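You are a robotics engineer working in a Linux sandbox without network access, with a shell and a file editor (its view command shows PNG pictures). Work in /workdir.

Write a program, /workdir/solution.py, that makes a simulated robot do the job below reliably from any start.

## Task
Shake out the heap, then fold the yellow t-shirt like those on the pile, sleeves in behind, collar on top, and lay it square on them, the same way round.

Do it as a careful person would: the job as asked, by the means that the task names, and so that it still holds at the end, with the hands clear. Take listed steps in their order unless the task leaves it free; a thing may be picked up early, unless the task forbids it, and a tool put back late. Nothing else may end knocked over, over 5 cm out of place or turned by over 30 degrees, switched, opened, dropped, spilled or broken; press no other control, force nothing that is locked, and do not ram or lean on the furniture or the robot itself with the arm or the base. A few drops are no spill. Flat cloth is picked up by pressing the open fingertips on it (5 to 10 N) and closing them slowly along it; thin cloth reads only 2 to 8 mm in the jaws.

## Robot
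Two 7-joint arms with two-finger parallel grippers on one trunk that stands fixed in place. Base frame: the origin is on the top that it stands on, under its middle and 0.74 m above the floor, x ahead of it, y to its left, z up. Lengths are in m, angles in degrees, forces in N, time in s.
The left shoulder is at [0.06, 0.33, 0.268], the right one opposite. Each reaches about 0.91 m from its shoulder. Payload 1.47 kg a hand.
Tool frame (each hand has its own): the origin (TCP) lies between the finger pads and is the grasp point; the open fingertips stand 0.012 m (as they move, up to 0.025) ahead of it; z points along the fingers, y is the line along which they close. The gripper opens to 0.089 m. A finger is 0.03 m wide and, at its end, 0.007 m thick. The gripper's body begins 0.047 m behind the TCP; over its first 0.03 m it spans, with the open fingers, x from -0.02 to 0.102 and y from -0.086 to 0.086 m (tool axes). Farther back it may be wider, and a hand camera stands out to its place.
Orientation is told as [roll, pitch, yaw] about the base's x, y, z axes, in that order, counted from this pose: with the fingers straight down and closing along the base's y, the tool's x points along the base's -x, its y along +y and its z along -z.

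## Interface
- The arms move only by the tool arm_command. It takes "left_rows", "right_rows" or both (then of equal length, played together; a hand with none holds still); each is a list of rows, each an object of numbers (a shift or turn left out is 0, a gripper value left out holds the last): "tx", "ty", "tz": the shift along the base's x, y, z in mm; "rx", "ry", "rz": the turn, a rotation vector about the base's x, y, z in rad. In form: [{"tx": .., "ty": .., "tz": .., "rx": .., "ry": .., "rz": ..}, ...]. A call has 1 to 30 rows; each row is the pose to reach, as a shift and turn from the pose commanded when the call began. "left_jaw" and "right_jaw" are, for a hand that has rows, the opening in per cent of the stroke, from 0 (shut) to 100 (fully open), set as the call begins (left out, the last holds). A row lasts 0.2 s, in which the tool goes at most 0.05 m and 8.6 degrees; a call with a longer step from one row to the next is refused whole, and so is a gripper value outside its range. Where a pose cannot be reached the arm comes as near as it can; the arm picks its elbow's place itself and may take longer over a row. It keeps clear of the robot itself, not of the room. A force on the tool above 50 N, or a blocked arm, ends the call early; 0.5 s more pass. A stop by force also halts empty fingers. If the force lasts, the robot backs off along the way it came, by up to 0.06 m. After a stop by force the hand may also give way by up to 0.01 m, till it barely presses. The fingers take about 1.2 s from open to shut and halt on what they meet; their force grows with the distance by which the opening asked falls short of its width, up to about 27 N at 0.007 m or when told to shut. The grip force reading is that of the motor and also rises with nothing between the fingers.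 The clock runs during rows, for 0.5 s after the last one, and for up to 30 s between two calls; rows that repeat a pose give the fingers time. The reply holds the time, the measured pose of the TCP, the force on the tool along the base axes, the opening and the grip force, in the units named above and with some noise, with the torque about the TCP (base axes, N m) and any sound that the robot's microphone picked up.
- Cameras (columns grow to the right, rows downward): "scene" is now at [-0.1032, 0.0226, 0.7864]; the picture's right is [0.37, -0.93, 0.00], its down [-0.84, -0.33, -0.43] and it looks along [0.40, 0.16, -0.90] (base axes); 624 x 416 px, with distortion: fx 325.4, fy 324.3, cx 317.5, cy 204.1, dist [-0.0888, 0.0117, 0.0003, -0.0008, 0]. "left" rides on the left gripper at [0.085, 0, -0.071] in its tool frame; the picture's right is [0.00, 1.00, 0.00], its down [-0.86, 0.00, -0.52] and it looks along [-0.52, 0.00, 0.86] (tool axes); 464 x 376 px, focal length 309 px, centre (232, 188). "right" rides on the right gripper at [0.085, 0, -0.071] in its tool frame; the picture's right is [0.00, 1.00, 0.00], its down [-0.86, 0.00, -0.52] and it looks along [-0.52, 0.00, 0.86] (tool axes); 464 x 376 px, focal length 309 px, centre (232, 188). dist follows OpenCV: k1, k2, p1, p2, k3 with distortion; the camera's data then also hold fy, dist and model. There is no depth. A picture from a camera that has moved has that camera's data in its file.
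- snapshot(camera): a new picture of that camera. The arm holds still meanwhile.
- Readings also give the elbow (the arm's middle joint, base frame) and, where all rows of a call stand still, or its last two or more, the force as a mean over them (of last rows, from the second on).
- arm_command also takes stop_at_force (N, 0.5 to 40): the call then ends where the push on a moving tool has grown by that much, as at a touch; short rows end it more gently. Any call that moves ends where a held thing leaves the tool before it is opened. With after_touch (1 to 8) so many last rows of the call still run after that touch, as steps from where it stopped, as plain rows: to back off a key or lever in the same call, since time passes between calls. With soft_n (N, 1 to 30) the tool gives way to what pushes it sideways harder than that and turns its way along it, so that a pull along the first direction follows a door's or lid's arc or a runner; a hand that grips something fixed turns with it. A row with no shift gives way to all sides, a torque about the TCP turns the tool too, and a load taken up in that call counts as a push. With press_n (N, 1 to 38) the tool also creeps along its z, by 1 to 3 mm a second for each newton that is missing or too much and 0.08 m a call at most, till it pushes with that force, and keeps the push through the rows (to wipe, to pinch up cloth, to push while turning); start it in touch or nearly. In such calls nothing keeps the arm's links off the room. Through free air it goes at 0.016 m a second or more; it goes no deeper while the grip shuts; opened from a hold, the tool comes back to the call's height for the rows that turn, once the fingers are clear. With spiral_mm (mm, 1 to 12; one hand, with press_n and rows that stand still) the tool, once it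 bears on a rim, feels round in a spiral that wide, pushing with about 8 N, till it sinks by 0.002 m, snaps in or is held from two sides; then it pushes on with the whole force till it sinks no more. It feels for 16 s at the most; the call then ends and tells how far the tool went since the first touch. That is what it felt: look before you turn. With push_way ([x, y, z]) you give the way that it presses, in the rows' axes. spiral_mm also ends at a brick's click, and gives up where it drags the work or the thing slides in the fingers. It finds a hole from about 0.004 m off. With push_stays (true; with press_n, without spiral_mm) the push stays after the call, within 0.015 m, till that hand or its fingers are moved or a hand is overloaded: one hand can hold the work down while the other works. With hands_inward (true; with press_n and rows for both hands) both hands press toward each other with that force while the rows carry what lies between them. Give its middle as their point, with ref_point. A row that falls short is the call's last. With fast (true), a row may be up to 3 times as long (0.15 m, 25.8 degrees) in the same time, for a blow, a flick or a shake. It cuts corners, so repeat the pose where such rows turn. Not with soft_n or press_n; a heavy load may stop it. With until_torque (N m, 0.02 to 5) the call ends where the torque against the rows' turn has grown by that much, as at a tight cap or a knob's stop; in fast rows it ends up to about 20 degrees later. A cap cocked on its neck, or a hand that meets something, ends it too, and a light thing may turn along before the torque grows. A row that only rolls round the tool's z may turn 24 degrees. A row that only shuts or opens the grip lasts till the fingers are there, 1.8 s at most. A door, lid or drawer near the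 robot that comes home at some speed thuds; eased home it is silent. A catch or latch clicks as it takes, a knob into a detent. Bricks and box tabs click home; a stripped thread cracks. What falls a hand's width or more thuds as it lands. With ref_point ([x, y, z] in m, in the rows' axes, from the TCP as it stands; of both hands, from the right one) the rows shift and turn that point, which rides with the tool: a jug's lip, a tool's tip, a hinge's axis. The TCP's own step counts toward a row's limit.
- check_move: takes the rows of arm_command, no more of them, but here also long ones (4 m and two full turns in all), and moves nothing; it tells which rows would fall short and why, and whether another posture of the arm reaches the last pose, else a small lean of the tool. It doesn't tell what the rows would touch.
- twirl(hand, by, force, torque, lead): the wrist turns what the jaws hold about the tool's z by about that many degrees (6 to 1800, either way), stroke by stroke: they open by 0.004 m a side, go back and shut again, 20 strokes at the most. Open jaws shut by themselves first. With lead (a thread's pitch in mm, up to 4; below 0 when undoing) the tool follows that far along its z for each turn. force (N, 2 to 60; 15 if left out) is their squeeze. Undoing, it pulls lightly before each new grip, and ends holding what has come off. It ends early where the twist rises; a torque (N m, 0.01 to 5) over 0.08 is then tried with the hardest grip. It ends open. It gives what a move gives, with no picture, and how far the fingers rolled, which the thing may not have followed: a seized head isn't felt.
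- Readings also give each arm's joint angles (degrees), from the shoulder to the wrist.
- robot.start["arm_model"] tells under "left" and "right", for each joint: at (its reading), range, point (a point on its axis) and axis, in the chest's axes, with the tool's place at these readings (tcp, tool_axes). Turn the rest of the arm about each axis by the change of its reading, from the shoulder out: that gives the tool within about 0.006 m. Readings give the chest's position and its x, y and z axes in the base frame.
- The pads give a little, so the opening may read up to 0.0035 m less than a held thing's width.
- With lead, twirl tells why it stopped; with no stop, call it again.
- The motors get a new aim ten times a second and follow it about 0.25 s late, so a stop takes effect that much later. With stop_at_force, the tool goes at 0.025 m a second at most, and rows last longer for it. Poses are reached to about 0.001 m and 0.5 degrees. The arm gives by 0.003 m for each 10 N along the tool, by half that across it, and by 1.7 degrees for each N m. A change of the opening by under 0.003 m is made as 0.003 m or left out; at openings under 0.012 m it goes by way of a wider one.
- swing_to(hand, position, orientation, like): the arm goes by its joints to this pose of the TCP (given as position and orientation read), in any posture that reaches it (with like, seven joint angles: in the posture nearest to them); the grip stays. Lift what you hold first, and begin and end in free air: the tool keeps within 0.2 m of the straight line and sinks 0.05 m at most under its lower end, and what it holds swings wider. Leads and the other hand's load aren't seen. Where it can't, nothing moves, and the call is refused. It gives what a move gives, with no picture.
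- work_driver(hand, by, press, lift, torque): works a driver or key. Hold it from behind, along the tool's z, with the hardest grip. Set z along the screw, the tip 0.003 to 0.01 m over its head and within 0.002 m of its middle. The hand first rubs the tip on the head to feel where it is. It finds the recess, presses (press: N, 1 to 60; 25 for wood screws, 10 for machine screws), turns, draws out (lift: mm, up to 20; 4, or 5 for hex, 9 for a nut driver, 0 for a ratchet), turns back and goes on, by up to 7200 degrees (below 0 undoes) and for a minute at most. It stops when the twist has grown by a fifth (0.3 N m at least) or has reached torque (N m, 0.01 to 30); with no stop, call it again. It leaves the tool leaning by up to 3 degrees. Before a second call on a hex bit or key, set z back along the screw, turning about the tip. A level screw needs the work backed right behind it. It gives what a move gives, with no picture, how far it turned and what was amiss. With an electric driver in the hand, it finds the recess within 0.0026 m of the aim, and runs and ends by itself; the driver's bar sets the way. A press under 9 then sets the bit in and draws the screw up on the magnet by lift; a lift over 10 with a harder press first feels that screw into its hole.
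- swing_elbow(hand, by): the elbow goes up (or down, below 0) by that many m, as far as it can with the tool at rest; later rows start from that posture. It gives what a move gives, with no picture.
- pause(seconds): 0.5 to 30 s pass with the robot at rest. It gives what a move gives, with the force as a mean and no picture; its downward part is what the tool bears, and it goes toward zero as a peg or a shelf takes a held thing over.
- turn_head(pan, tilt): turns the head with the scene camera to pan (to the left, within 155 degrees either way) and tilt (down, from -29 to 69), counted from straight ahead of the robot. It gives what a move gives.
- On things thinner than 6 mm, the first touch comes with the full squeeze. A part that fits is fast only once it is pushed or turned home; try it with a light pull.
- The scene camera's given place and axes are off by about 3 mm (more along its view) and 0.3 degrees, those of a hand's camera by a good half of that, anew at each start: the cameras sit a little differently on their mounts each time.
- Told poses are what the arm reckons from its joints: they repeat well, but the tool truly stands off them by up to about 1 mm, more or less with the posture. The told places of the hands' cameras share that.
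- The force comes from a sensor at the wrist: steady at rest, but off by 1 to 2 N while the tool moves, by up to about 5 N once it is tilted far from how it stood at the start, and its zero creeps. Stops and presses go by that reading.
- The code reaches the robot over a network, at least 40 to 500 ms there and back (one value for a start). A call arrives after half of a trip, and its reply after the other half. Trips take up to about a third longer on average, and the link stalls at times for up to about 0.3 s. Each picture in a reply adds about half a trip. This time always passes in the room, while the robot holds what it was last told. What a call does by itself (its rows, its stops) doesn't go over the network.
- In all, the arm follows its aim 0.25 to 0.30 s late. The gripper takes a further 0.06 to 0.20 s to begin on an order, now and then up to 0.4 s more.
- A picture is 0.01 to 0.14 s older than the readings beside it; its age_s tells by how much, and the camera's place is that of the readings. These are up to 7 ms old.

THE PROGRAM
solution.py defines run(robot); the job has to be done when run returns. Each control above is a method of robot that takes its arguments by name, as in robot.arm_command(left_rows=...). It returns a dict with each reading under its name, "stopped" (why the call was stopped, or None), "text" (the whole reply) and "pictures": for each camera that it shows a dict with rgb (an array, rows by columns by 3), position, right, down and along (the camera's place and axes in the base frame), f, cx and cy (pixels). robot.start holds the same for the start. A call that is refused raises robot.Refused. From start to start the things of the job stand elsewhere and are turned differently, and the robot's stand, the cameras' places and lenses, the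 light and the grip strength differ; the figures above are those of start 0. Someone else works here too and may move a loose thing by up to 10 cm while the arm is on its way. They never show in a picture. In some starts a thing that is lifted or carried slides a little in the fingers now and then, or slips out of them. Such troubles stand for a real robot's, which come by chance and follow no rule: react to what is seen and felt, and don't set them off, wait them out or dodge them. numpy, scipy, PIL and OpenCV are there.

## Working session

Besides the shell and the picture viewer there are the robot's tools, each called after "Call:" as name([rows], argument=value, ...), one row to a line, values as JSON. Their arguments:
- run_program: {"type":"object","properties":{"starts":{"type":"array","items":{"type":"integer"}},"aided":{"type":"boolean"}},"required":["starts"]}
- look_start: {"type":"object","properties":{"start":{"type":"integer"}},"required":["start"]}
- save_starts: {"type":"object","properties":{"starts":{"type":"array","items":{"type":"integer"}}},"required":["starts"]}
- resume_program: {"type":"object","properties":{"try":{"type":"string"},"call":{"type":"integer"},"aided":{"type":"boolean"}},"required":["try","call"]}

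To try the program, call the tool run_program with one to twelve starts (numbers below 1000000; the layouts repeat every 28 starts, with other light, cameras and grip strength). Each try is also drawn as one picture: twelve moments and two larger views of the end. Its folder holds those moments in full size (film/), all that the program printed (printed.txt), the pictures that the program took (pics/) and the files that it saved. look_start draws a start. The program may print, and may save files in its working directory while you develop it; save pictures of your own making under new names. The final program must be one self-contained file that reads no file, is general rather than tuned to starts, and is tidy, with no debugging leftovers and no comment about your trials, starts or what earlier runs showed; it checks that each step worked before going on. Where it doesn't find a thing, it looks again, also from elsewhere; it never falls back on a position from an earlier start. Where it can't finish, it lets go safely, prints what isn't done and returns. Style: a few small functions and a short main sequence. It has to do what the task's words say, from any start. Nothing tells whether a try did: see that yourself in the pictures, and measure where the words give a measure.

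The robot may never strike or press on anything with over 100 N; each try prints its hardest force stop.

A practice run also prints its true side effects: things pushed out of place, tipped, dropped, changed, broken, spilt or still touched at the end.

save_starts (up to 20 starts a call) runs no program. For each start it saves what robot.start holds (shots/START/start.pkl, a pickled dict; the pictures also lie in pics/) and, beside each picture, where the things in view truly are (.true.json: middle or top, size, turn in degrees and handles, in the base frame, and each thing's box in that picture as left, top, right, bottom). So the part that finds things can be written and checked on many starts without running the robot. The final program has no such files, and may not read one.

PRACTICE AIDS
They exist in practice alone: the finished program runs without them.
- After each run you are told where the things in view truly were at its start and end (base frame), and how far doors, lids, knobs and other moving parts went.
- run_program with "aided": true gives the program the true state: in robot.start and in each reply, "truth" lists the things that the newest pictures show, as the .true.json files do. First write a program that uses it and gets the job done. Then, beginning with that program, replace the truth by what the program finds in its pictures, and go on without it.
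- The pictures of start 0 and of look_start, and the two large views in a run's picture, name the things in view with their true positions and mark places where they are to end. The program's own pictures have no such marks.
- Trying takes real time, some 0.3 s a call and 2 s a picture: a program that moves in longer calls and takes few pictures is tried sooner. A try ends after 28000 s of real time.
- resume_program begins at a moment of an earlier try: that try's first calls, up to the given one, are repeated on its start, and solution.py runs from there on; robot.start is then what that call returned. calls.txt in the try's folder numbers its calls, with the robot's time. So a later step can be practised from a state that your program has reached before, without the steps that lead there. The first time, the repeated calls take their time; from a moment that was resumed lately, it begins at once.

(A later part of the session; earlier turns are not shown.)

View /workdir/tmp/a.png

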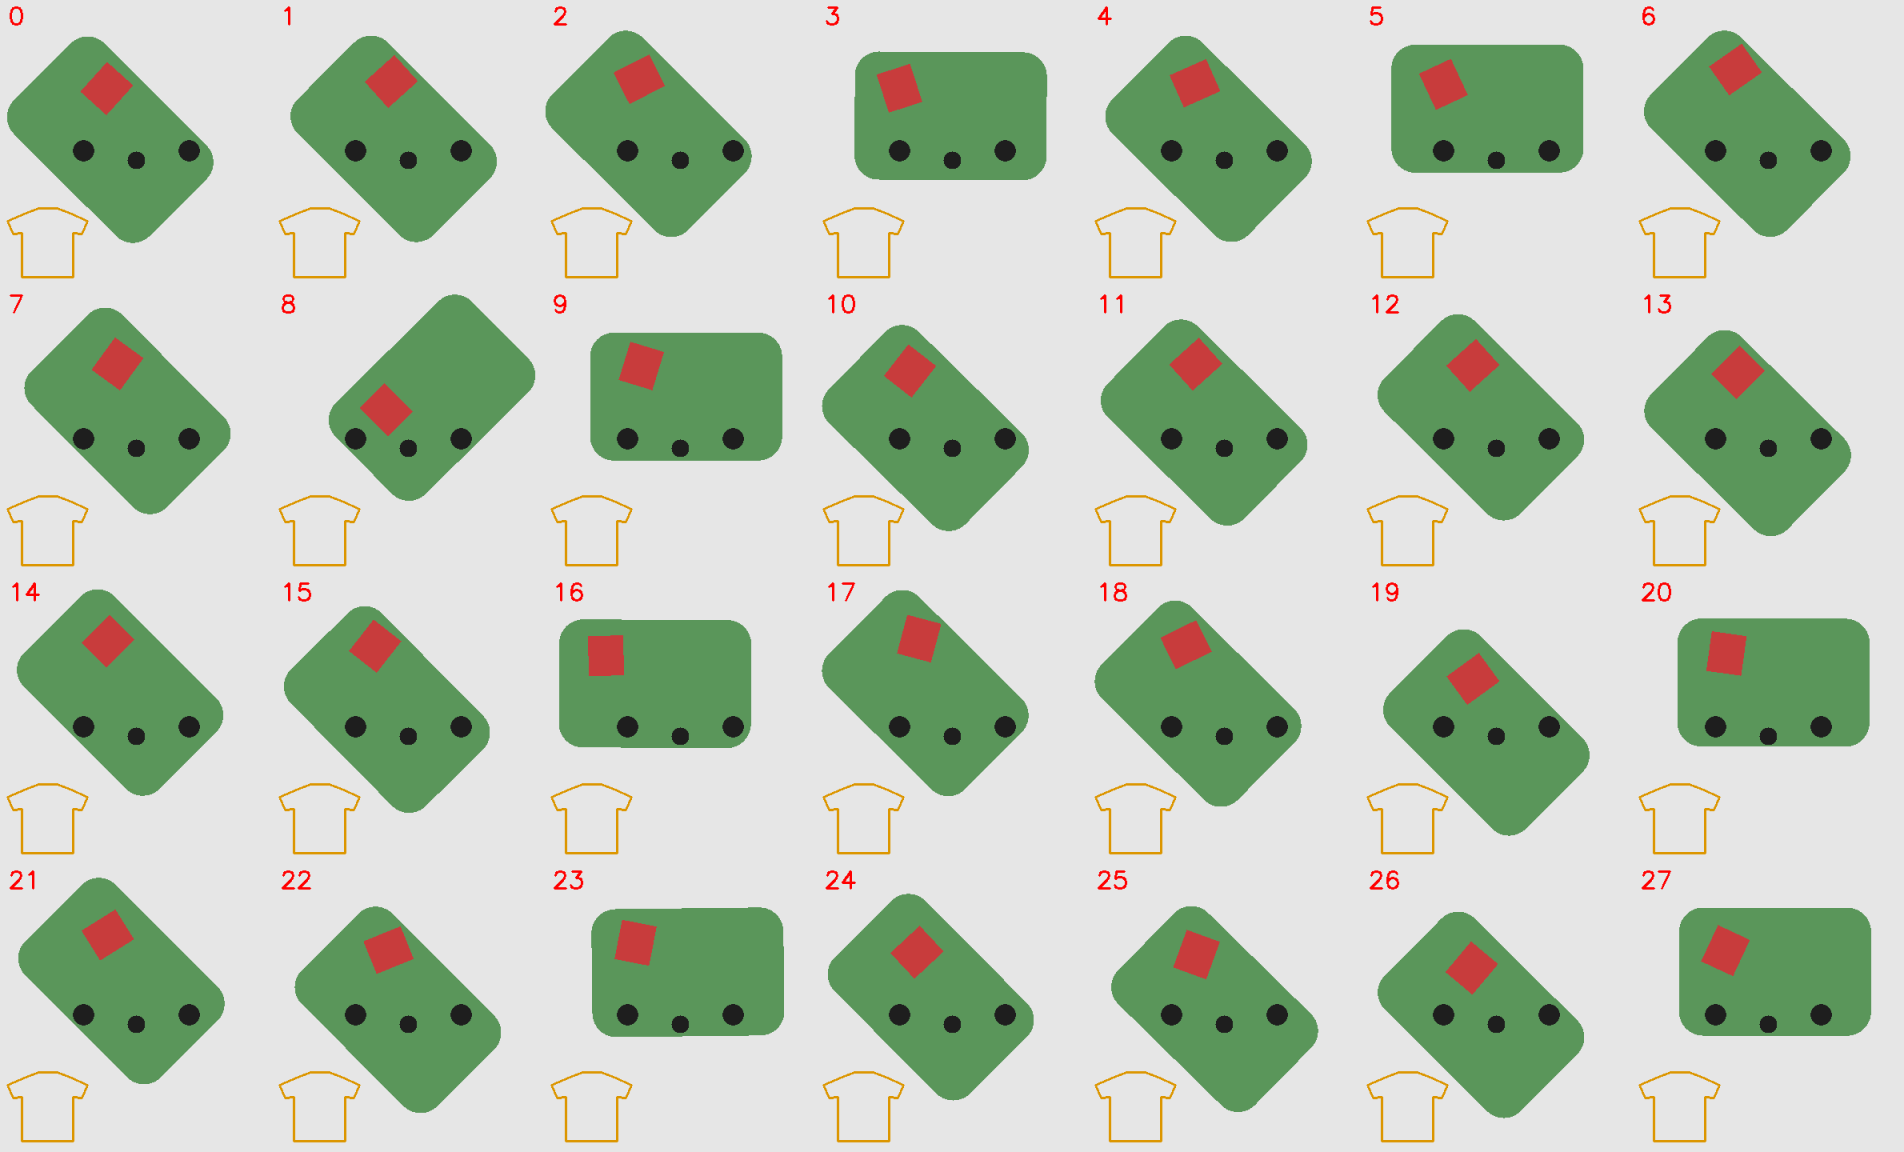

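```bash
cd /workdir; cat > tmp/lib1.py <<'EOF'
import time, pickle, os, fcntl
import cv2
import numpy as np
from scipy.spatial.transform import Rotation as Rot

HANDS = ("left", "right")
LOG = open("log.txt", "w")
SHOULDER = {"left": np.array([0.06, 0.33, 0.268]), "right": np.array([0.06, -0.33, 0.268])}
TIP = 0.024
DOWN = Rot.from_matrix(np.diag([1.0, -1.0, -1.0]))

def unit(deg): return np.array([np.cos(np.radians(deg)), np.sin(np.radians(deg))])
def azim(v): return float(np.degrees(np.arctan2(v[1], v[0])))
def wrap(a): return (a + 180) % 360 - 180
def perp(v): return np.array([-v[1], v[0]])
def norm(v): return np.asarray(v, float) / np.linalg.norm(v)

def tool_rot(turn, lean):
    return Rot.from_rotvec([lean[1], -lean[0], 0], degrees=True) * Rot.from_euler("z", turn, degrees=True) * DOWN

def wrist_span(hand, tip, lean):
    a = np.radians(np.hypot(*lean))
    z = np.array([*(np.asarray(lean) * np.sinc(a / np.pi) * np.pi / 180), -np.cos(a)])
    v = tip - (TIP + 0.247) * z - SHOULDER[hand]
    along = v @ z
    return np.hypot(along, np.sqrt(max(v @ v - along ** 2, 0)) - 0.076)

def reach_lean(hand, tip, lean, span=0.61):
    out = norm((tip - SHOULDER[hand])[:2]); lean = np.asarray(lean, float)
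    if wrist_span(hand, tip, lean) <= span: return lean
    for t in np.arange(0.01, 1.001, 0.01):
        l = lean + (out * 80 - lean) * t
        if wrist_span(hand, tip, l) <= span: break
    return l

def tool_pose(hand, w):
    R = tool_rot(w[3], reach_lean(hand, w[:3], w[4:6]))
    return w[:3] - TIP * R.apply([0, 0, 1]), R

class Bot:
    """way point: x, y, z of the fingertips, turn of the camera side, lean x, lean y"""
    def __init__(s, robot):
        s.r = robot; s.last = robot.start; s.pose = {}; s.way = {}; s.t0 = time.time(); s.sync()
    def sync(s, hands=HANDS):
        for h in hands:
            R = Rot.from_euler("xyz", s.last[h + "_orientation"], degrees=True) * Rot.from_matrix(np.diag([-1.0, 1, -1]))
            p = np.array(s.last[h + "_position"], float); s.pose[h] = (p, R)
            z = R.apply([0, 0, 1]); a = np.degrees(np.arccos(np.clip(-z[2], -1, 1)))
            lean = z[:2] / max(np.hypot(*z[:2]), 1e-9) * a
            turn = azim((Rot.from_rotvec([lean[1], -lean[0], 0], degrees=True).inv() * R).apply([1, 0, 0]))
            ref = s.way[h][3] if h in s.way else azim(p - SHOULDER[h]) - s.last[h + "_joint angles"][6]
            s.way[h] = np.array([*(p + TIP * z), ref + wrap(turn - ref), *lean])
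    def log(s, *a):
        print("[%.1f real %.0f]" % (s.last["time_s"], time.time() - s.t0), *a, flush=True, file=LOG)
    def state(s, tag=""):
        L = s.last
        s.log(tag, *["%s w=%s F=%s gap=%.4f gf=%.0f q=%s|" % (h[0], np.round(s.way[h], 3).tolist(), L[h+"_wrist_force"], L[h+"_finger_gap"], L[h+"_grip_force"], np.round(L[h+"_joint angles"]).astype(int).tolist()) for h in HANDS])
    def rows(s, h, poses):
        p0, R0 = s.pose[h]
        return [dict(zip(("tx", "ty", "tz", "rx", "ry", "rz"), map(float, [*(p - p0) * 1000, *(R * R0.inv()).as_rotvec()]))) for p, R in poses]
    def play(s, ways, jaw=None, **kw):
        n = len(next(iter(ways.values())))
        for i in range(0, n, 30):
            P = {h: [tool_pose(h, w) for w in W[i:i + 30]] for h, W in ways.items()}
            a = {h + "_rows": s.rows(h, P[h]) for h in ways}
            if jaw is not None: a.update({h + "_jaw": jaw for h in ways})
            s.last = s.r.arm_command(**a, **kw)
            extra = [l for l in s.last["text"].splitlines() if not l.startswith(("time_s", "left_", "right_", "chest", "head", "left joints", "right joints", "truth"))]
            if extra: s.log("   TEXT", extra)
            for h in ways: s.pose[h] = P[h][-1]; s.way[h] = np.array(ways[h][i:i + 30][-1])
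            off = max(np.linalg.norm(s.last[h + "_position"] - s.pose[h][0]) for h in ways)
            if s.last["stopped"] or "press_n" in kw or off > 0.012 or "out of reach" in s.last["text"]:
                s.sync(ways)
                if "press_n" not in kw: return False
        return True
    def line(s, goals, step, turn):
        cur = {h: s.way[h] for h in goals}; out = {h: [] for h in goals}
        for k in range(len(next(iter(goals.values())))):
            nx = {h: np.array([*g[k], *cur[h][len(g[k]):]], float) for h, g in goals.items()}
            t = np.linspace(0, 1, 41); cost = np.zeros(40)
            for h in goals:
                P = [tool_pose(h, cur[h] + (nx[h] - cur[h]) * x) for x in t]
                if k == 0: P[0] = s.pose[h]
                cost = np.maximum(cost, [max(np.linalg.norm(a[0] - b[0]) / step, np.degrees((a[1] * b[1].inv()).magnitude()) / turn) + 1e-6 for a, b in zip(P, P[1:])])
            c = np.r_[0, np.cumsum(cost)]; n = int(np.ceil(c[-1]))
            for x in np.interp(np.arange(1, n + 1) / n * c[-1], c, t):
                for h in goals: out[h].append(cur[h] + (nx[h] - cur[h]) * x)
            cur = nx
        return out
    def go(s, goals, step=0.042, turn=7.0, jaw=None, hold=0, **kw):
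        goals = {h: (g if np.ndim(g[0]) else [g]) for h, g in goals.items()}
        P = s.line(goals, step, turn)
        for h in P: P[h] += [P[h][-1]] * hold
        return s.play(P, jaw, **kw)
    def still(s, hands, n, **kw):
        return s.play({h: [s.way[h]] * n for h in hands}, **kw)
    def snap(s, cam):
        s.shot = s.r.snapshot(camera=cam)
        return s.shot["pictures"][cam]

def truth(rep, name="yellow t-shirt"):
    for t in rep.get("truth") or []:
        if t["name"] == name: return t

def show(b, tag=""):
    t = truth(b.shot)
    if t: b.log(tag, {k: t[k] for k in ("centre", "top_z", "own_corners", "neck", "lies_open")})
    return t

def variant():
    with open("/workdir/tmp/counter", "r+") as f:
        fcntl.flock(f, fcntl.LOCK_EX); n = int(f.read() or 0); f.seek(0); f.write(str(n + 1)); f.truncate()
    return n

def pinch(b, spots, opening=45, force=6, z0=0.0):
    """spots: hand -> (xy, turn)"""
    b.go({h: [[*p[:2], 0.10 + z0, t, 0, 0], [*p[:2], 0.012 + z0, t, 0, 0]] for h, (p, t) in spots.items()}, jaw=opening)
    b.still(spots, 6, press_n=force)
    b.state("pressed")
    b.still(spots, 4, jaw=0, press_n=force)
    b.state("shut")

def pair(b):
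    L, R = b.way["left"][:3], b.way["right"][:3]
    return (L + R) / 2, azim(L - R), np.linalg.norm((L - R)[:2])

def carry(b, path, width=None, leans=None, **kw):
    """path: (x, y, z, line azimuth)"""
    m, l0, w = pair(b); w = width or w
    G = {h: [] for h in HANDS}; prev = np.array([*m, l0])
    for i, p in enumerate(path):
        p = np.array(p, float); n = max(1, int(abs(p[3] - prev[3]) / 15))
        for t in np.arange(1, n + 1) / n:
            q = prev + (p - prev) * t
            for h, sg in zip(HANDS, (1, -1)):
                G[h].append([*(q[:2] + sg * unit(q[3]) * w / 2), q[2], b.way[h][3] + q[3] - l0, *(leans[i] if leans else (0, 0))])
        prev = p
    return b.go(G, **kw)

def stretch(b, upto, force=2.0, ease=0.008):
    m, l, w = pair(b)
    carry(b, [[*m, l]], upto, step=0.01, stop_at_force=force)
    m, l, w = pair(b); b.state("stretched %.3f" % w)
    carry(b, [[*m, l]], w - ease)

def shake(b, amp=0.06):
    m, l, w = pair(b); d = np.array([*unit(l - 90) * amp / 2, 0, 0, 0, 0])
    b.play({h: [b.way[h] + d * k for k in (1, 1, -1, -1, 1, 1, -1, -1, 0, 0)] for h in HANDS}, fast=True)

def let_go(b, hands=HANDS, up=0.1):
    b.still(hands, 1, jaw=40)
    b.go({h: b.way[h][:3] + [0, 0, up] for h in hands})

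PARK = {"left": [0.2, 0.62, 0.3], "right": [0.2, -0.62, 0.3]}
def look(b, tag=""):
    b.go({h: [*PARK[h], b.way[h][3], 0, 0] for h in HANDS}); b.snap("scene")
    return show(b, tag)

def close_look(b, h, xy, height=0.42):
    phi = azim(np.asarray(xy) - SHOULDER[h][:2])
    R = tool_rot(phi, unit(phi) * 31)
    tip = np.array([*xy, height]) - R.apply([0.085, 0, -0.071 - TIP])
    b.go({h: [*tip, phi, *unit(phi) * 31]}, jaw=100)
    return b.snap(h)
EOF
cat tmp/lib1.py > solution.py; cat >> solution.py <<'EOF'

def run(robot):
    b = Bot(robot); var = variant(); b.log("variant", var, os.getcwd())
    y = truth(robot.start); red = truth(robot.start, "folded red t-shirt")
    oc = np.array(y["own_corners"])[:, :2]
    sl, sr = oc[2], oc[3]
    u = norm(sl - sr); n = -perp(u)
    pinch(b, {"right": (sr + 0.03 * n - 0.002 * u, azim(n)), "left": (sl + 0.005 * u - 0.012 * n, azim(n))})
    y0 = -0.12
    m, l, w = pair(b)
    carry(b, [[*m[:2], 0.2, l], [0.35, y0, 0.40, 90]], 0.3)
    stretch(b, 0.6); shake(b)
    carry(b, [[0.22, y0, 0.32, 90], [0.52, y0, 0.025, 90], [0.56, y0, 0.012, 90]], step=0.03)
    b.state("laid"); let_go(b)
    b.last = robot.turn_head(pan=0, tilt=60)
    t = look(b, "chest fold")
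    oc = np.array(t["own_corners"])[:, :2]; hr, hl = oc[0], oc[1]; u = norm(hl - hr); n = -perp(u)
    pinch(b, {"right": (hr + 0.018 * u + 0.018 * n, azim(-u)), "left": (hl - 0.018 * u + 0.018 * n, azim(u))})
    m, l, w = pair(b)
    carry(b, [[*(m[:2] + n * 0.1), 0.25, l], [0.36, y0, 0.47, 90]])
    stretch(b, w + 0.04); shake(b)
    b.snap("scene"); show(b, "hem hold")
    carry(b, [[0.2, y0, 0.44, 90], [0.60, y0, 0.03, 90], [0.64, y0, 0.012, 90]], step=0.03)
    b.state("laid"); let_go(b)
    t = look(b, "flat")
    close_look(b, "right", t["centre"][:2], 0.5)
    oc = np.array(t["own_corners"])[:, :2]; neck = np.array(t["neck"][:2]); n = norm((oc[0] + oc[1]) / 2 - neck); u = perp(n)
    pinch(b, {"right": (neck - 0.125 * u + 0.032 * n, azim(-u)), "left": (neck + 0.125 * u + 0.032 * n, azim(u))})
    m, l, w = pair(b)
    carry(b, [[*(m[:2] + n * 0.1), 0.25, l], [0.38, y0, 0.45, 90]])
    stretch(b, w + 0.04, 1.5); shake(b)
    b.snap("scene"); t = show(b, "shoulder hold")
    hang = pair(b)[0][2] - np.mean([c[2] for c in t["own_corners"][:2]]); b.log("hang", hang)
    thc = red["yaw"] + 90; pile = np.array(red["centre"][:2])
    on_pile = var % 3 == 2
    thp, c, z0 = (thc, pile, 0.05) if on_pile else (205, np.array([0.42, -0.08]), 0.0)
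    a = unit(thp); l = thp - 90; P = c + a * 0.10; half = 0.2
    carry(b, [[*(P + a * 0.03), z0 + hang + 0.03, l]])
    carry(b, [[*(P - a * half), z0 + hang - half, l], [*(P - a * 0.045), z0 + 0.03, l], [*(P - a * 0.035), z0 + 0.012, l]], step=0.025)
    b.state("half laid"); let_go(b)
    t = look(b, "half")
    close_look(b, "left" if on_pile else "right", t["centre"][:2], 0.42)
    oc = np.array(t["own_corners"])[:, :2]; neck = np.array(t["neck"][:2]); u = perp(a)
    # u points to the right side of the robot here
    hem = (oc[0] + oc[1]) / 2
    top = min(neck @ a - 0.005, hem @ a)
    mid = (neck @ u + hem @ u) / 2
    side = 0.085 if on_pile else 0.095
    pc = a * (top - 0.022) + u * (mid + side); pf = a * (hem @ a - 0.185) + u * (mid + side)
    force, opening = [(6, 45), (10, 60), (8, 45)][var % 3]
    b.go({"left": [*PARK["left"], thp - 180, 0, 0], "right": [*PARK["right"], thp - 360, 0, 0]})
    pinch(b, {"right": (pc, thp - 360), "left": (pf, thp - 180)}, opening, force, z0)
    m, l, w = pair(b)
    carry(b, [[*(m[:2] - u * 0.06), 0.2, l], [*(m[:2] - u * 0.08), 0.45, l]], step=0.03)
    b.state("A hold"); b.snap("scene"); t = show(b, "A hold")
    a = unit(thc); u = perp(a); l = thc - 180; z0 = 0.05
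    wid = 0.19; hang = 0.345 - opening * 0.00089 / 2
    C = pile + a * (0.115 - 0.04 - w / 2)
    B = C - u * wid / 2; main = wid - opening * 0.00089 / 2
    carry(b, [[*(B + u * (hang - main + 0.03)), z0 + hang + 0.03, l]])
    b.state("over pile")
    carry(b, [[*B, z0 + main, l], [*(B + u * (main - 0.02)), z0 + 0.025, l], [*(B + u * main), z0 + 0.015, l]], leans=[(0, 0), -u * 40, -u * 50], step=0.02)
    b.state("on pile")
    b.still(HANDS, 1, jaw=20)
    b.go({h: b.way[h][:3] + [*u * 0.05, 0.04] for h in HANDS}, step=0.02)
    b.go({h: b.way[h][:3] + [0, 0, 0.1] for h in HANDS})
    look(b, "end")
    close_look(b, "left", pile, 0.38)
EOF
echo 0 > tmp/counter
cat > tmp/fake.py <<'EOF'
import pickle, json, sys, runpy, numpy as np, os
from scipy.spatial.transform import Rotation as Rot
class Fake:
    class Refused(Exception): pass
    def __init__(s,i):
        s.start=pickle.load(open(f'/workdir/shots/{i}/start.pkl','rb')); s.start['truth']=json.load(open(f'/workdir/shots/{i}/pics/000_scene.true.json'))['things']; s.cur=dict(s.start); s.cur['text']=''
    def arm_command(s,**k):
        c=dict(s.cur)
        for h in('left','right'):
            rows=k.get(h+'_rows')
            if not rows: continue
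            assert len(rows)<=30
            A=np.array([[r.get(n,0) for n in('tx','ty','tz','rx','ry','rz')] for r in [{}]+rows]); f=3 if k.get('fast') else 1
            assert np.linalg.norm(np.diff(A[:,:3],axis=0),axis=1).max()<=50*f
            R=Rot.from_rotvec(A[:,3:]); assert np.degrees((R[1:]*R[:-1].inv()).magnitude()).max()<=8.6*f, np.degrees((R[1:]*R[:-1].inv()).magnitude())
            c[h+'_position']=list(np.array(c[h+'_position'])+A[-1,:3]/1000)
            c[h+'_orientation']=list((R[-1]*Rot.from_euler('xyz',c[h+'_orientation'],degrees=True)).as_euler('xyz',degrees=True)); n=len(rows)
        c['time_s']+=0.2*n+0.7; s.cur=c; return c
    def snapshot(s,camera): return dict(pictures=s.start['pictures'],truth=s.start['truth'])
    def turn_head(s,**k): return s.cur
os.chdir('/tmp'); runpy.run_path('/workdir/solution.py')['run'](Fake(int(sys.argv[1])))
EOF
python3 tmp/fake.py 20; tail -2 /tmp/log.txt | cut -c1-200; echo 0 > tmp/counter
```

```text
[128.7 real 0] on pile l w=[0.604, 0.174, 0.065, -6.0, 5.226, 49.726] F=[0.0, 0.0, 0.0] gap=0.0888 gf=0 q=[48, -15, -10, 119, -3, 76, -141]| r w=[0.442, 0.191, 0.065, -186.0, 5.226, 49.726] F=[0.0, 0.
[136.9 real 0] end {'centre': [0.484, -0.093, 0.028], 'top_z': 0.073, 'own_corners': [[0.545, -0.119, 0.002], [0.527, -0.029, 0.002], [0.5, 0.002, 0.001], [0.518, -0.18, 0.001]], 'neck': [0.388, -0.06
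```

```bash
cd /workdir; python3 - <<'EOF'
s=open('solution.py').read()
s=s.replace('''    pinch(b, {"right": (sr + 0.03 * n''','''    b.go({"left": [0.45, 0.25, 0.25, 0, 0, 0], "right": [0.45, -0.3, 0.25, 0, 0, 0]})
    pinch(b, {"right": (sr + 0.03 * n''')
s=s.replace("else (205, np.array","else (180 if var % 2 else 205, np.array")
s=s.replace('''"right": [*PARK["right"], thp - 360, 0, 0]})''','''"right": [0.4, -0.4, 0.3, rt, 0, 0]})''').replace('''(pc, thp - 360)''','(pc, rt)')
s=s.replace('''    force, opening = [''','''    rt = thp if var % 2 else thp - 180
    force, opening = [''')
s=s.replace('''b.go({h: [*PARK[h], b.way[h][3], 0, 0] for h in HANDS}); b.snap''','''b.go({h: [*PARK[h], 40 if h == "left" else -40, 0, 0] for h in HANDS}); b.snap''')
open('solution.py','w').write(s)
EOF
python3 tmp/fake.py 20; echo 0 > tmp/counter
```

```text
(no output)
```

Call:
run_program(starts=[20,27,9,48,55,37], aided=true)

```text
start 20: the program ran to its end; ended at 118 s after 61 calls; force stops 0; side effects: none; picture: runs/009_start20/film.png
truly, at the start (base frame, m): yellow t-shirt middle [0.484, -0.093, 0.028], its own corners (two of the hem, then the upper outer ends) [[0.545, -0.119, 0.002], [0.527, -0.029, 0.002], [0.5, 0.002, 0.001], [0.518, -0.18, 0.001]], the middle of its top edge [0.388, -0.061, 0.002], 20% lying open; folded red t-shirt middle [0.524, 0.258, 0.039], turned 84.0 degrees; folded blue t-shirt middle [0.515, 0.272, 0.018], turned 81.0 degrees; bamboo board middle [0.518, 0.262, 0.004], turned 82.0 degrees
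truly, at the end (base frame, m): yellow t-shirt middle [0.484, -0.093, 0.028], its own corners (two of the hem, then the upper outer ends) [[0.545, -0.119, 0.002], [0.527, -0.029, 0.002], [0.5, 0.002, 0.001], [0.518, -0.18, 0.001]], the middle of its top edge [0.388, -0.061, 0.002], 20% lying open

start 27: the program ran to its end; ended at 101 s after 61 calls; force stops 1, the hardest at 166 N; side effects: none; picture: runs/009_start27/film.png
truly, at the start (base frame, m): yellow t-shirt middle [0.413, -0.088, 0.028], its own corners (two of the hem, then the upper outer ends) [[0.464, -0.13, 0.002], [0.473, -0.038, 0.002], [0.456, -0.001, 0.001], [0.421, -0.181, 0.001]], the middle of its top edge [0.33, -0.029, 0.002], 20% lying open; folded red t-shirt middle [0.466, 0.262, 0.039], turned 66.0 degrees; folded blue t-shirt middle [0.461, 0.268, 0.018], turned 64.0 degrees; bamboo board middle [0.461, 0.268, 0.004], turned 65.0 degrees
truly, at the end (base frame, m): yellow t-shirt middle [0.413, -0.088, 0.028], its own corners (two of the hem, then the upper outer ends) [[0.464, -0.13, 0.002], [0.473, -0.038, 0.002], [0.456, -0.001, 0.001], [0.421, -0.181, 0.001]], the middle of its top edge [0.33, -0.029, 0.002], 20% lying open; folded red t-shirt middle [0.466, 0.262, 0.039], turned 66.0 degrees; folded blue t-shirt middle [0.461, 0.268, 0.018], turned 64.0 degrees; bamboo board middle [0.461, 0.268, 0.004], turned 65.0 degrees

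start 9: the program ran to its end; ended at 92 s after 60 calls; force stops 1, the hardest at 160 N; side effects: none; picture: runs/009_start9/film.png
truly, at the start (base frame, m): yellow t-shirt middle [0.416, -0.006, 0.028], its own corners (two of the hem, then the upper outer ends) [[0.481, -0.016, 0.002], [0.442, 0.067, 0.002], [0.408, 0.09, 0.001], [0.47, -0.082, 0.001]], the middle of its top edge [0.315, 0.002, 0.002], 20% lying open; folded red t-shirt middle [0.521, 0.239, 0.039], turned 74.0 degrees; folded blue t-shirt middle [0.514, 0.25, 0.018], turned 72.0 degrees; bamboo board middle [0.515, 0.244, 0.004], turned 73.0 degrees
truly, at the end (base frame, m): yellow t-shirt middle [0.416, -0.006, 0.028], its own corners (two of the hem, then the upper outer ends) [[0.481, -0.016, 0.002], [0.442, 0.067, 0.002], [0.408, 0.09, 0.001], [0.47, -0.082, 0.001]], the middle of its top edge [0.315, 0.002, 0.002], 20% lying open

start 48: the program ran to its end; ended at 103 s after 61 calls; force stops 1, the hardest at 160 N; side effects: none; picture: runs/009_start48/film.png
truly, at the start (base frame, m): yellow t-shirt middle [0.484, -0.093, 0.028], its own corners (two of the hem, then the upper outer ends) [[0.545, -0.119, 0.002], [0.527, -0.029, 0.002], [0.5, 0.002, 0.001], [0.518, -0.18, 0.001]], the middle of its top edge [0.388, -0.061, 0.002], 20% lying open; folded red t-shirt middle [0.524, 0.258, 0.039], turned 84.0 degrees; folded blue t-shirt middle [0.515, 0.272, 0.018], turned 81.0 degrees; bamboo board middle [0.518, 0.262, 0.004], turned 82.0 degrees
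truly, at the end (base frame, m): yellow t-shirt middle [0.484, -0.093, 0.028], its own corners (two of the hem, then the upper outer ends) [[0.545, -0.119, 0.002], [0.527, -0.029, 0.002], [0.5, 0.002, 0.001], [0.518, -0.18, 0.001]], the middle of its top edge [0.388, -0.061, 0.002], 20% lying open; folded red t-shirt middle [0.524, 0.258, 0.039], turned 84.0 degrees

start 55: the program ran to its end; ended at 103 s after 60 calls; force stops 0; side effects: none; picture: runs/009_start55/film.png
truly, at the start (base frame, m): yellow t-shirt middle [0.413, -0.088, 0.028], its own corners (two of the hem, then the upper outer ends) [[0.464, -0.129, 0.002], [0.473, -0.038, 0.002], [0.456, -0.001, 0.001], [0.421, -0.181, 0.001]], the middle of its top edge [0.33, -0.029, 0.002], 20% lying open; folded red t-shirt middle [0.466, 0.262, 0.039], turned 66.0 degrees; folded blue t-shirt middle [0.461, 0.268, 0.018], turned 64.0 degrees; bamboo board middle [0.461, 0.268, 0.004], turned 65.0 degrees
truly, at the end (base frame, m): yellow t-shirt middle [0.413, -0.088, 0.028], its own corners (two of the hem, then the upper outer ends) [[0.464, -0.129, 0.002], [0.473, -0.038, 0.002], [0.456, -0.001, 0.001], [0.421, -0.181, 0.001]], the middle of its top edge [0.33, -0.029, 0.002], 20% lying open; folded red t-shirt middle [0.466, 0.262, 0.039], turned 66.0 degrees; folded blue t-shirt middle [0.461, 0.268, 0.018], turned 64.0 degrees; bamboo board middle [0.461, 0.268, 0.004], turned 65.0 degrees

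start 37: the program ran to its end; ended at 121 s after 61 calls; force stops 0; side effects: none; picture: runs/009_start37/film.png
truly, at the start (base frame, m): yellow t-shirt middle [0.416, -0.006, 0.028], its own corners (two of the hem, then the upper outer ends) [[0.481, -0.016, 0.002], [0.442, 0.067, 0.002], [0.408, 0.09, 0.001], [0.47, -0.082, 0.001]], the middle of its top edge [0.315, 0.002, 0.002], 20% lying open; folded red t-shirt middle [0.521, 0.239, 0.039], turned 74.0 degrees; folded blue t-shirt middle [0.514, 0.25, 0.018], turned 72.0 degrees; bamboo board middle [0.515, 0.244, 0.004], turned 73.0 degrees
truly, at the end (base frame, m): yellow t-shirt middle [0.416, -0.006, 0.028], its own corners (two of the hem, then the upper outer ends) [[0.481, -0.016, 0.002], [0.442, 0.067, 0.002], [0.408, 0.09, 0.001], [0.47, -0.082, 0.001]], the middle of its top edge [0.315, 0.002, 0.002], 20% lying open
```

```bash
cd /workdir; head -24 runs/009_start27/log.txt | cut -c1-420; grep -h -i "force on\|blocked" runs/009_start*/log.txt | cut -c1-300
```

```text
[0.0 real 0] variant 1 /workdir/runs/009_start27
[3.6 real 3]    TEXT ["left hand out of reach, approached as far as the arm can: row 14 (row 14: the arm would meet the robot's body; short by 0.006 m and 7.0 degrees)"]
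[5.1 real 4]    TEXT ["left hand out of reach, approached as far as the arm can: row 1 (row 1: the arm would meet the robot's body; short by 0.017 m and 6.0 degrees)"]
[7.0 real 7] pressed l w=[0.407, 0.196, 0.276, 90.0, 0.1, -0.1] F=[0.2, 0.0, -0.2] gap=0.0400 gf=0 q=[162, -107, -25, 115, -77, 156, -176]| r w=[0.438, -0.245, 0.221, 76.8, 0.052, -0.218] F=[0.0, -0.1, -0.1] gap=0.0404 gf=0 q=[56, -21, -38, 131, -14, 67, -52]|
[9.1 real 9] shut l w=[0.407, 0.196, 0.267, 90.0, 0.2, -0.1] F=[-0.2, -0.2, 0.2] gap=0.0000 gf=22 q=[163, -109, -24, 116, -78, 157, -176]| r w=[0.438, -0.245, 0.213, 76.8, 0.052, -0.218] F=[-0.1, 0.2, 0.1] gap=0.0000 gf=20 q=[56, -21, -39, 132, -14, 66, -52]|
[11.9 real 12]    TEXT ["left hand out of reach, approached as far as the arm can: row 1 (row 1: the arm would meet the robot's body; short by 0.022 m and 0.0 degrees)", 'stops so far: 1, the hardest at 166 N', 'stopped in row 2 (left hand): the force on the tool passed its limit at 166 N (the readings are from after the stop); the commanded pose is now the measured one']
[13.1 real 13]    TEXT ['stops so far: 1, the hardest at 166 N', "stopped in row 1 (left hand): the force on the tool changed by as much as was asked; the commanded pose now lies on the row's line, as far along as the tool got"]
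[13.1 real 13] stretched 0.431 l w=[0.481, 0.184, 0.338, 130.384, -9.234, 50.763] F=[21.9, -91.1, -90.0] gap=0.0000 gf=0 q=[178, -60, -82, 66, -84, 158, -174]| r w=[0.438, -0.245, 0.213, 76.8, 0.075, -0.12] F=[-0.2, 0.0, -0.1] gap=0.0000 gf=20 q=[55, -21, -38, 132, -14, 66, -52]|
[15.4 real 15]    TEXT ['stops so far: 1, the hardest at 166 N']
[18.2 real 17]    TEXT ['stops so far: 1, the hardest at 166 N']
[24.2 real 23]    TEXT ['stops so far: 1, the hardest at 166 N']
[24.2 real 23] laid l w=[0.56, 0.071, 0.012, 119.142, 0.0, 0.0] F=[0.4, 0.0, -0.1] gap=0.0000 gf=0 q=[150, -97, -82, 100, -96, 99, -172]| r w=[0.56, -0.311, 0.012, 78.912, 0.0, 0.0] F=[0.1, -0.1, 0.2] gap=0.0000 gf=20 q=[48, 34, -48, 119, 38, 43, -103]|
[25.7 real 25]    TEXT ['stops so far: 1, the hardest at 166 N']
[27.0 real 26]    TEXT ['stops so far: 1, the hardest at 166 N']
[29.4 real 28]    TEXT ['left hand out of reach, approached as far as the arm can: row 2 (row 2: joint 7 at its end (1 is at the shoulder); short by 0.036 m and 4.0 degrees)', 'stops so far: 1, the hardest at 166 N']
[29.4 real 29] chest fold {'centre': [0.413, -0.088, 0.028], 'top_z': 0.073, 'own_corners': [[0.464, -0.13, 0.002], [0.473, -0.038, 0.002], [0.456, -0.001, 0.001], [0.421, -0.181, 0.001]], 'neck': [0.33, -0.029, 0.002], 'lies_open': 0.2}
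[31.2 real 31]    TEXT ['left hand out of reach, approached as far as the arm can: row 1 (row 1: joint 7 at its end (1 is at the shoulder); short by 0.006 m and 1.0 degrees)', 'stops so far: 1, the hardest at 166 N']
[33.1 real 32]    TEXT ['stops so far: 1, the hardest at 166 N']
[33.1 real 32] pressed l w=[0.536, 0.105, 0.108, 114.2, -0.406, -0.073] F=[0.1, -0.1, 0.0] gap=0.0400 gf=0 q=[146, -95, -70, 105, -90, 111, -175]| r w=[0.517, -0.337, 0.117, 58.1, -0.34, 0.211] F=[0.1, 0.0, 0.0] gap=0.0400 gf=0 q=[71, 14, -74, 127, 18, 51, -72]|
[35.2 real 33]    TEXT ['stops so far: 1, the hardest at 166 N']
[35.2 real 33] shut l w=[0.535, 0.105, 0.099, 114.2, -0.406, -0.073] F=[0.2, -0.2, 0.2] gap=0.0000 gf=23 q=[146, -96, -71, 106, -90, 110, -175]| r w=[0.517, -0.337, 0.108, 58.1, -0.34, 0.211] F=[-0.1, 0.0, 0.2] gap=0.0000 gf=23 q=[68, 16, -72, 127, 20, 50, -74]|
[36.1 real 35]    TEXT ['left hand out of reach, approached as far as the arm can: row 1 (row 1: joint 7 at its end (1 is at the shoulder); short by 0.035 m and 0.0 degrees)', 'stops so far: 1, the hardest at 166 N']
[37.2 real 36]    TEXT ['left hand out of reach, approached as far as the arm can: row 1 (row 1: joint 7 at its end (1 is at the shoulder); short by 0.004 m and 0.0 degrees)', 'stops so far: 1, the hardest at 166 N']
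[37.2 real 36] stretched 0.454 l w=[0.536, 0.109, 0.103, 114.2, -0.315, -0.032] F=[0.2, 0.1, -0.1] gap=0.0000 gf=23 q=[145, -96, -71, 106, -90, 110, -176]| r w=[0.536, -0.345, 0.13, 58.0, -0.032, 0.138] F=[-0.1, 0.2, 0.0] gap=0.0000 gf=22 q=[64, 17, -70, 122, 20, 54, -75]|
[16.5 real 16]    TEXT ["stopped in row 1 (left hand): the force on the tool changed by as much as was asked; the commanded pose now lies on the row's line, as far along as the tool got"]
[117.8 real 112]    TEXT ["left hand out of reach, approached as far as the arm can: row 4 (row 4: the arm would meet the robot's body; short by 0.041 m and 6.0 degrees)", 'stops so far: 1', "stopped in row 4 (left hand): the arm was blocked (arm near the robot's body); the commanded pose is now the
[11.9 real 12]    TEXT ["left hand out of reach, approached as far as the arm can: row 1 (row 1: the arm would meet the robot's body; short by 0.022 m and 0.0 degrees)", 'stops so far: 1, the hardest at 166 N', 'stopped in row 2 (left hand): the force on the tool passed its limit at 166 N (the readi
[13.1 real 13]    TEXT ['stops so far: 1, the hardest at 166 N', "stopped in row 1 (left hand): the force on the tool changed by as much as was asked; the commanded pose now lies on the row's line, as far along as the tool got"]
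[100.6 real 100]    TEXT ["left hand out of reach, approached as far as the arm can: row 4 (row 4: the arm would meet the robot's body; short by 0.021 m and 4.0 degrees)", 'stops so far: 2, the hardest at 166 N', "stopped in row 5 (left hand): the arm was blocked (arm near the robot's body); the com
[47.0 real 45]    TEXT ["stopped in row 2 (left hand): the force on the tool changed by as much as was asked (hand on the other arm); the commanded pose now lies on the row's line, as far along as the tool got"]
[68.4 real 65]    TEXT ['stops so far: 1', 'stopped in row 7 (left hand): the arm was blocked (arm near the other arm); the commanded pose is now the measured one']
[14.7 real 13]    TEXT ["left hand out of reach, approached as far as the arm can: row 1 (row 1: the arm would meet the robot's body; short by 0.032 m and 0.0 degrees)", 'stops so far: 1, the hardest at 160 N', 'stopped in row 1 (left hand): the force on the tool passed its limit at 160 N (the readi
[16.1 real 14]    TEXT ['stops so far: 1, the hardest at 160 N', "stopped in row 1 (left hand): the force on the tool changed by as much as was asked; the commanded pose now lies on the row's line, as far along as the tool got"]
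[12.5 real 12]    TEXT ["left hand out of reach, approached as far as the arm can: row 1 (row 1: the arm would meet the robot's body; short by 0.04 m and 0.0 degrees)", 'stops so far: 1, the hardest at 160 N', 'stopped in row 2 (left hand): the force on the tool passed its limit at 160 N (the readin
[13.6 real 14]    TEXT ['stops so far: 1, the hardest at 160 N', "stopped in row 1 (left hand): the force on the tool changed by as much as was asked; the commanded pose now lies on the row's line, as far along as the tool got"]
```

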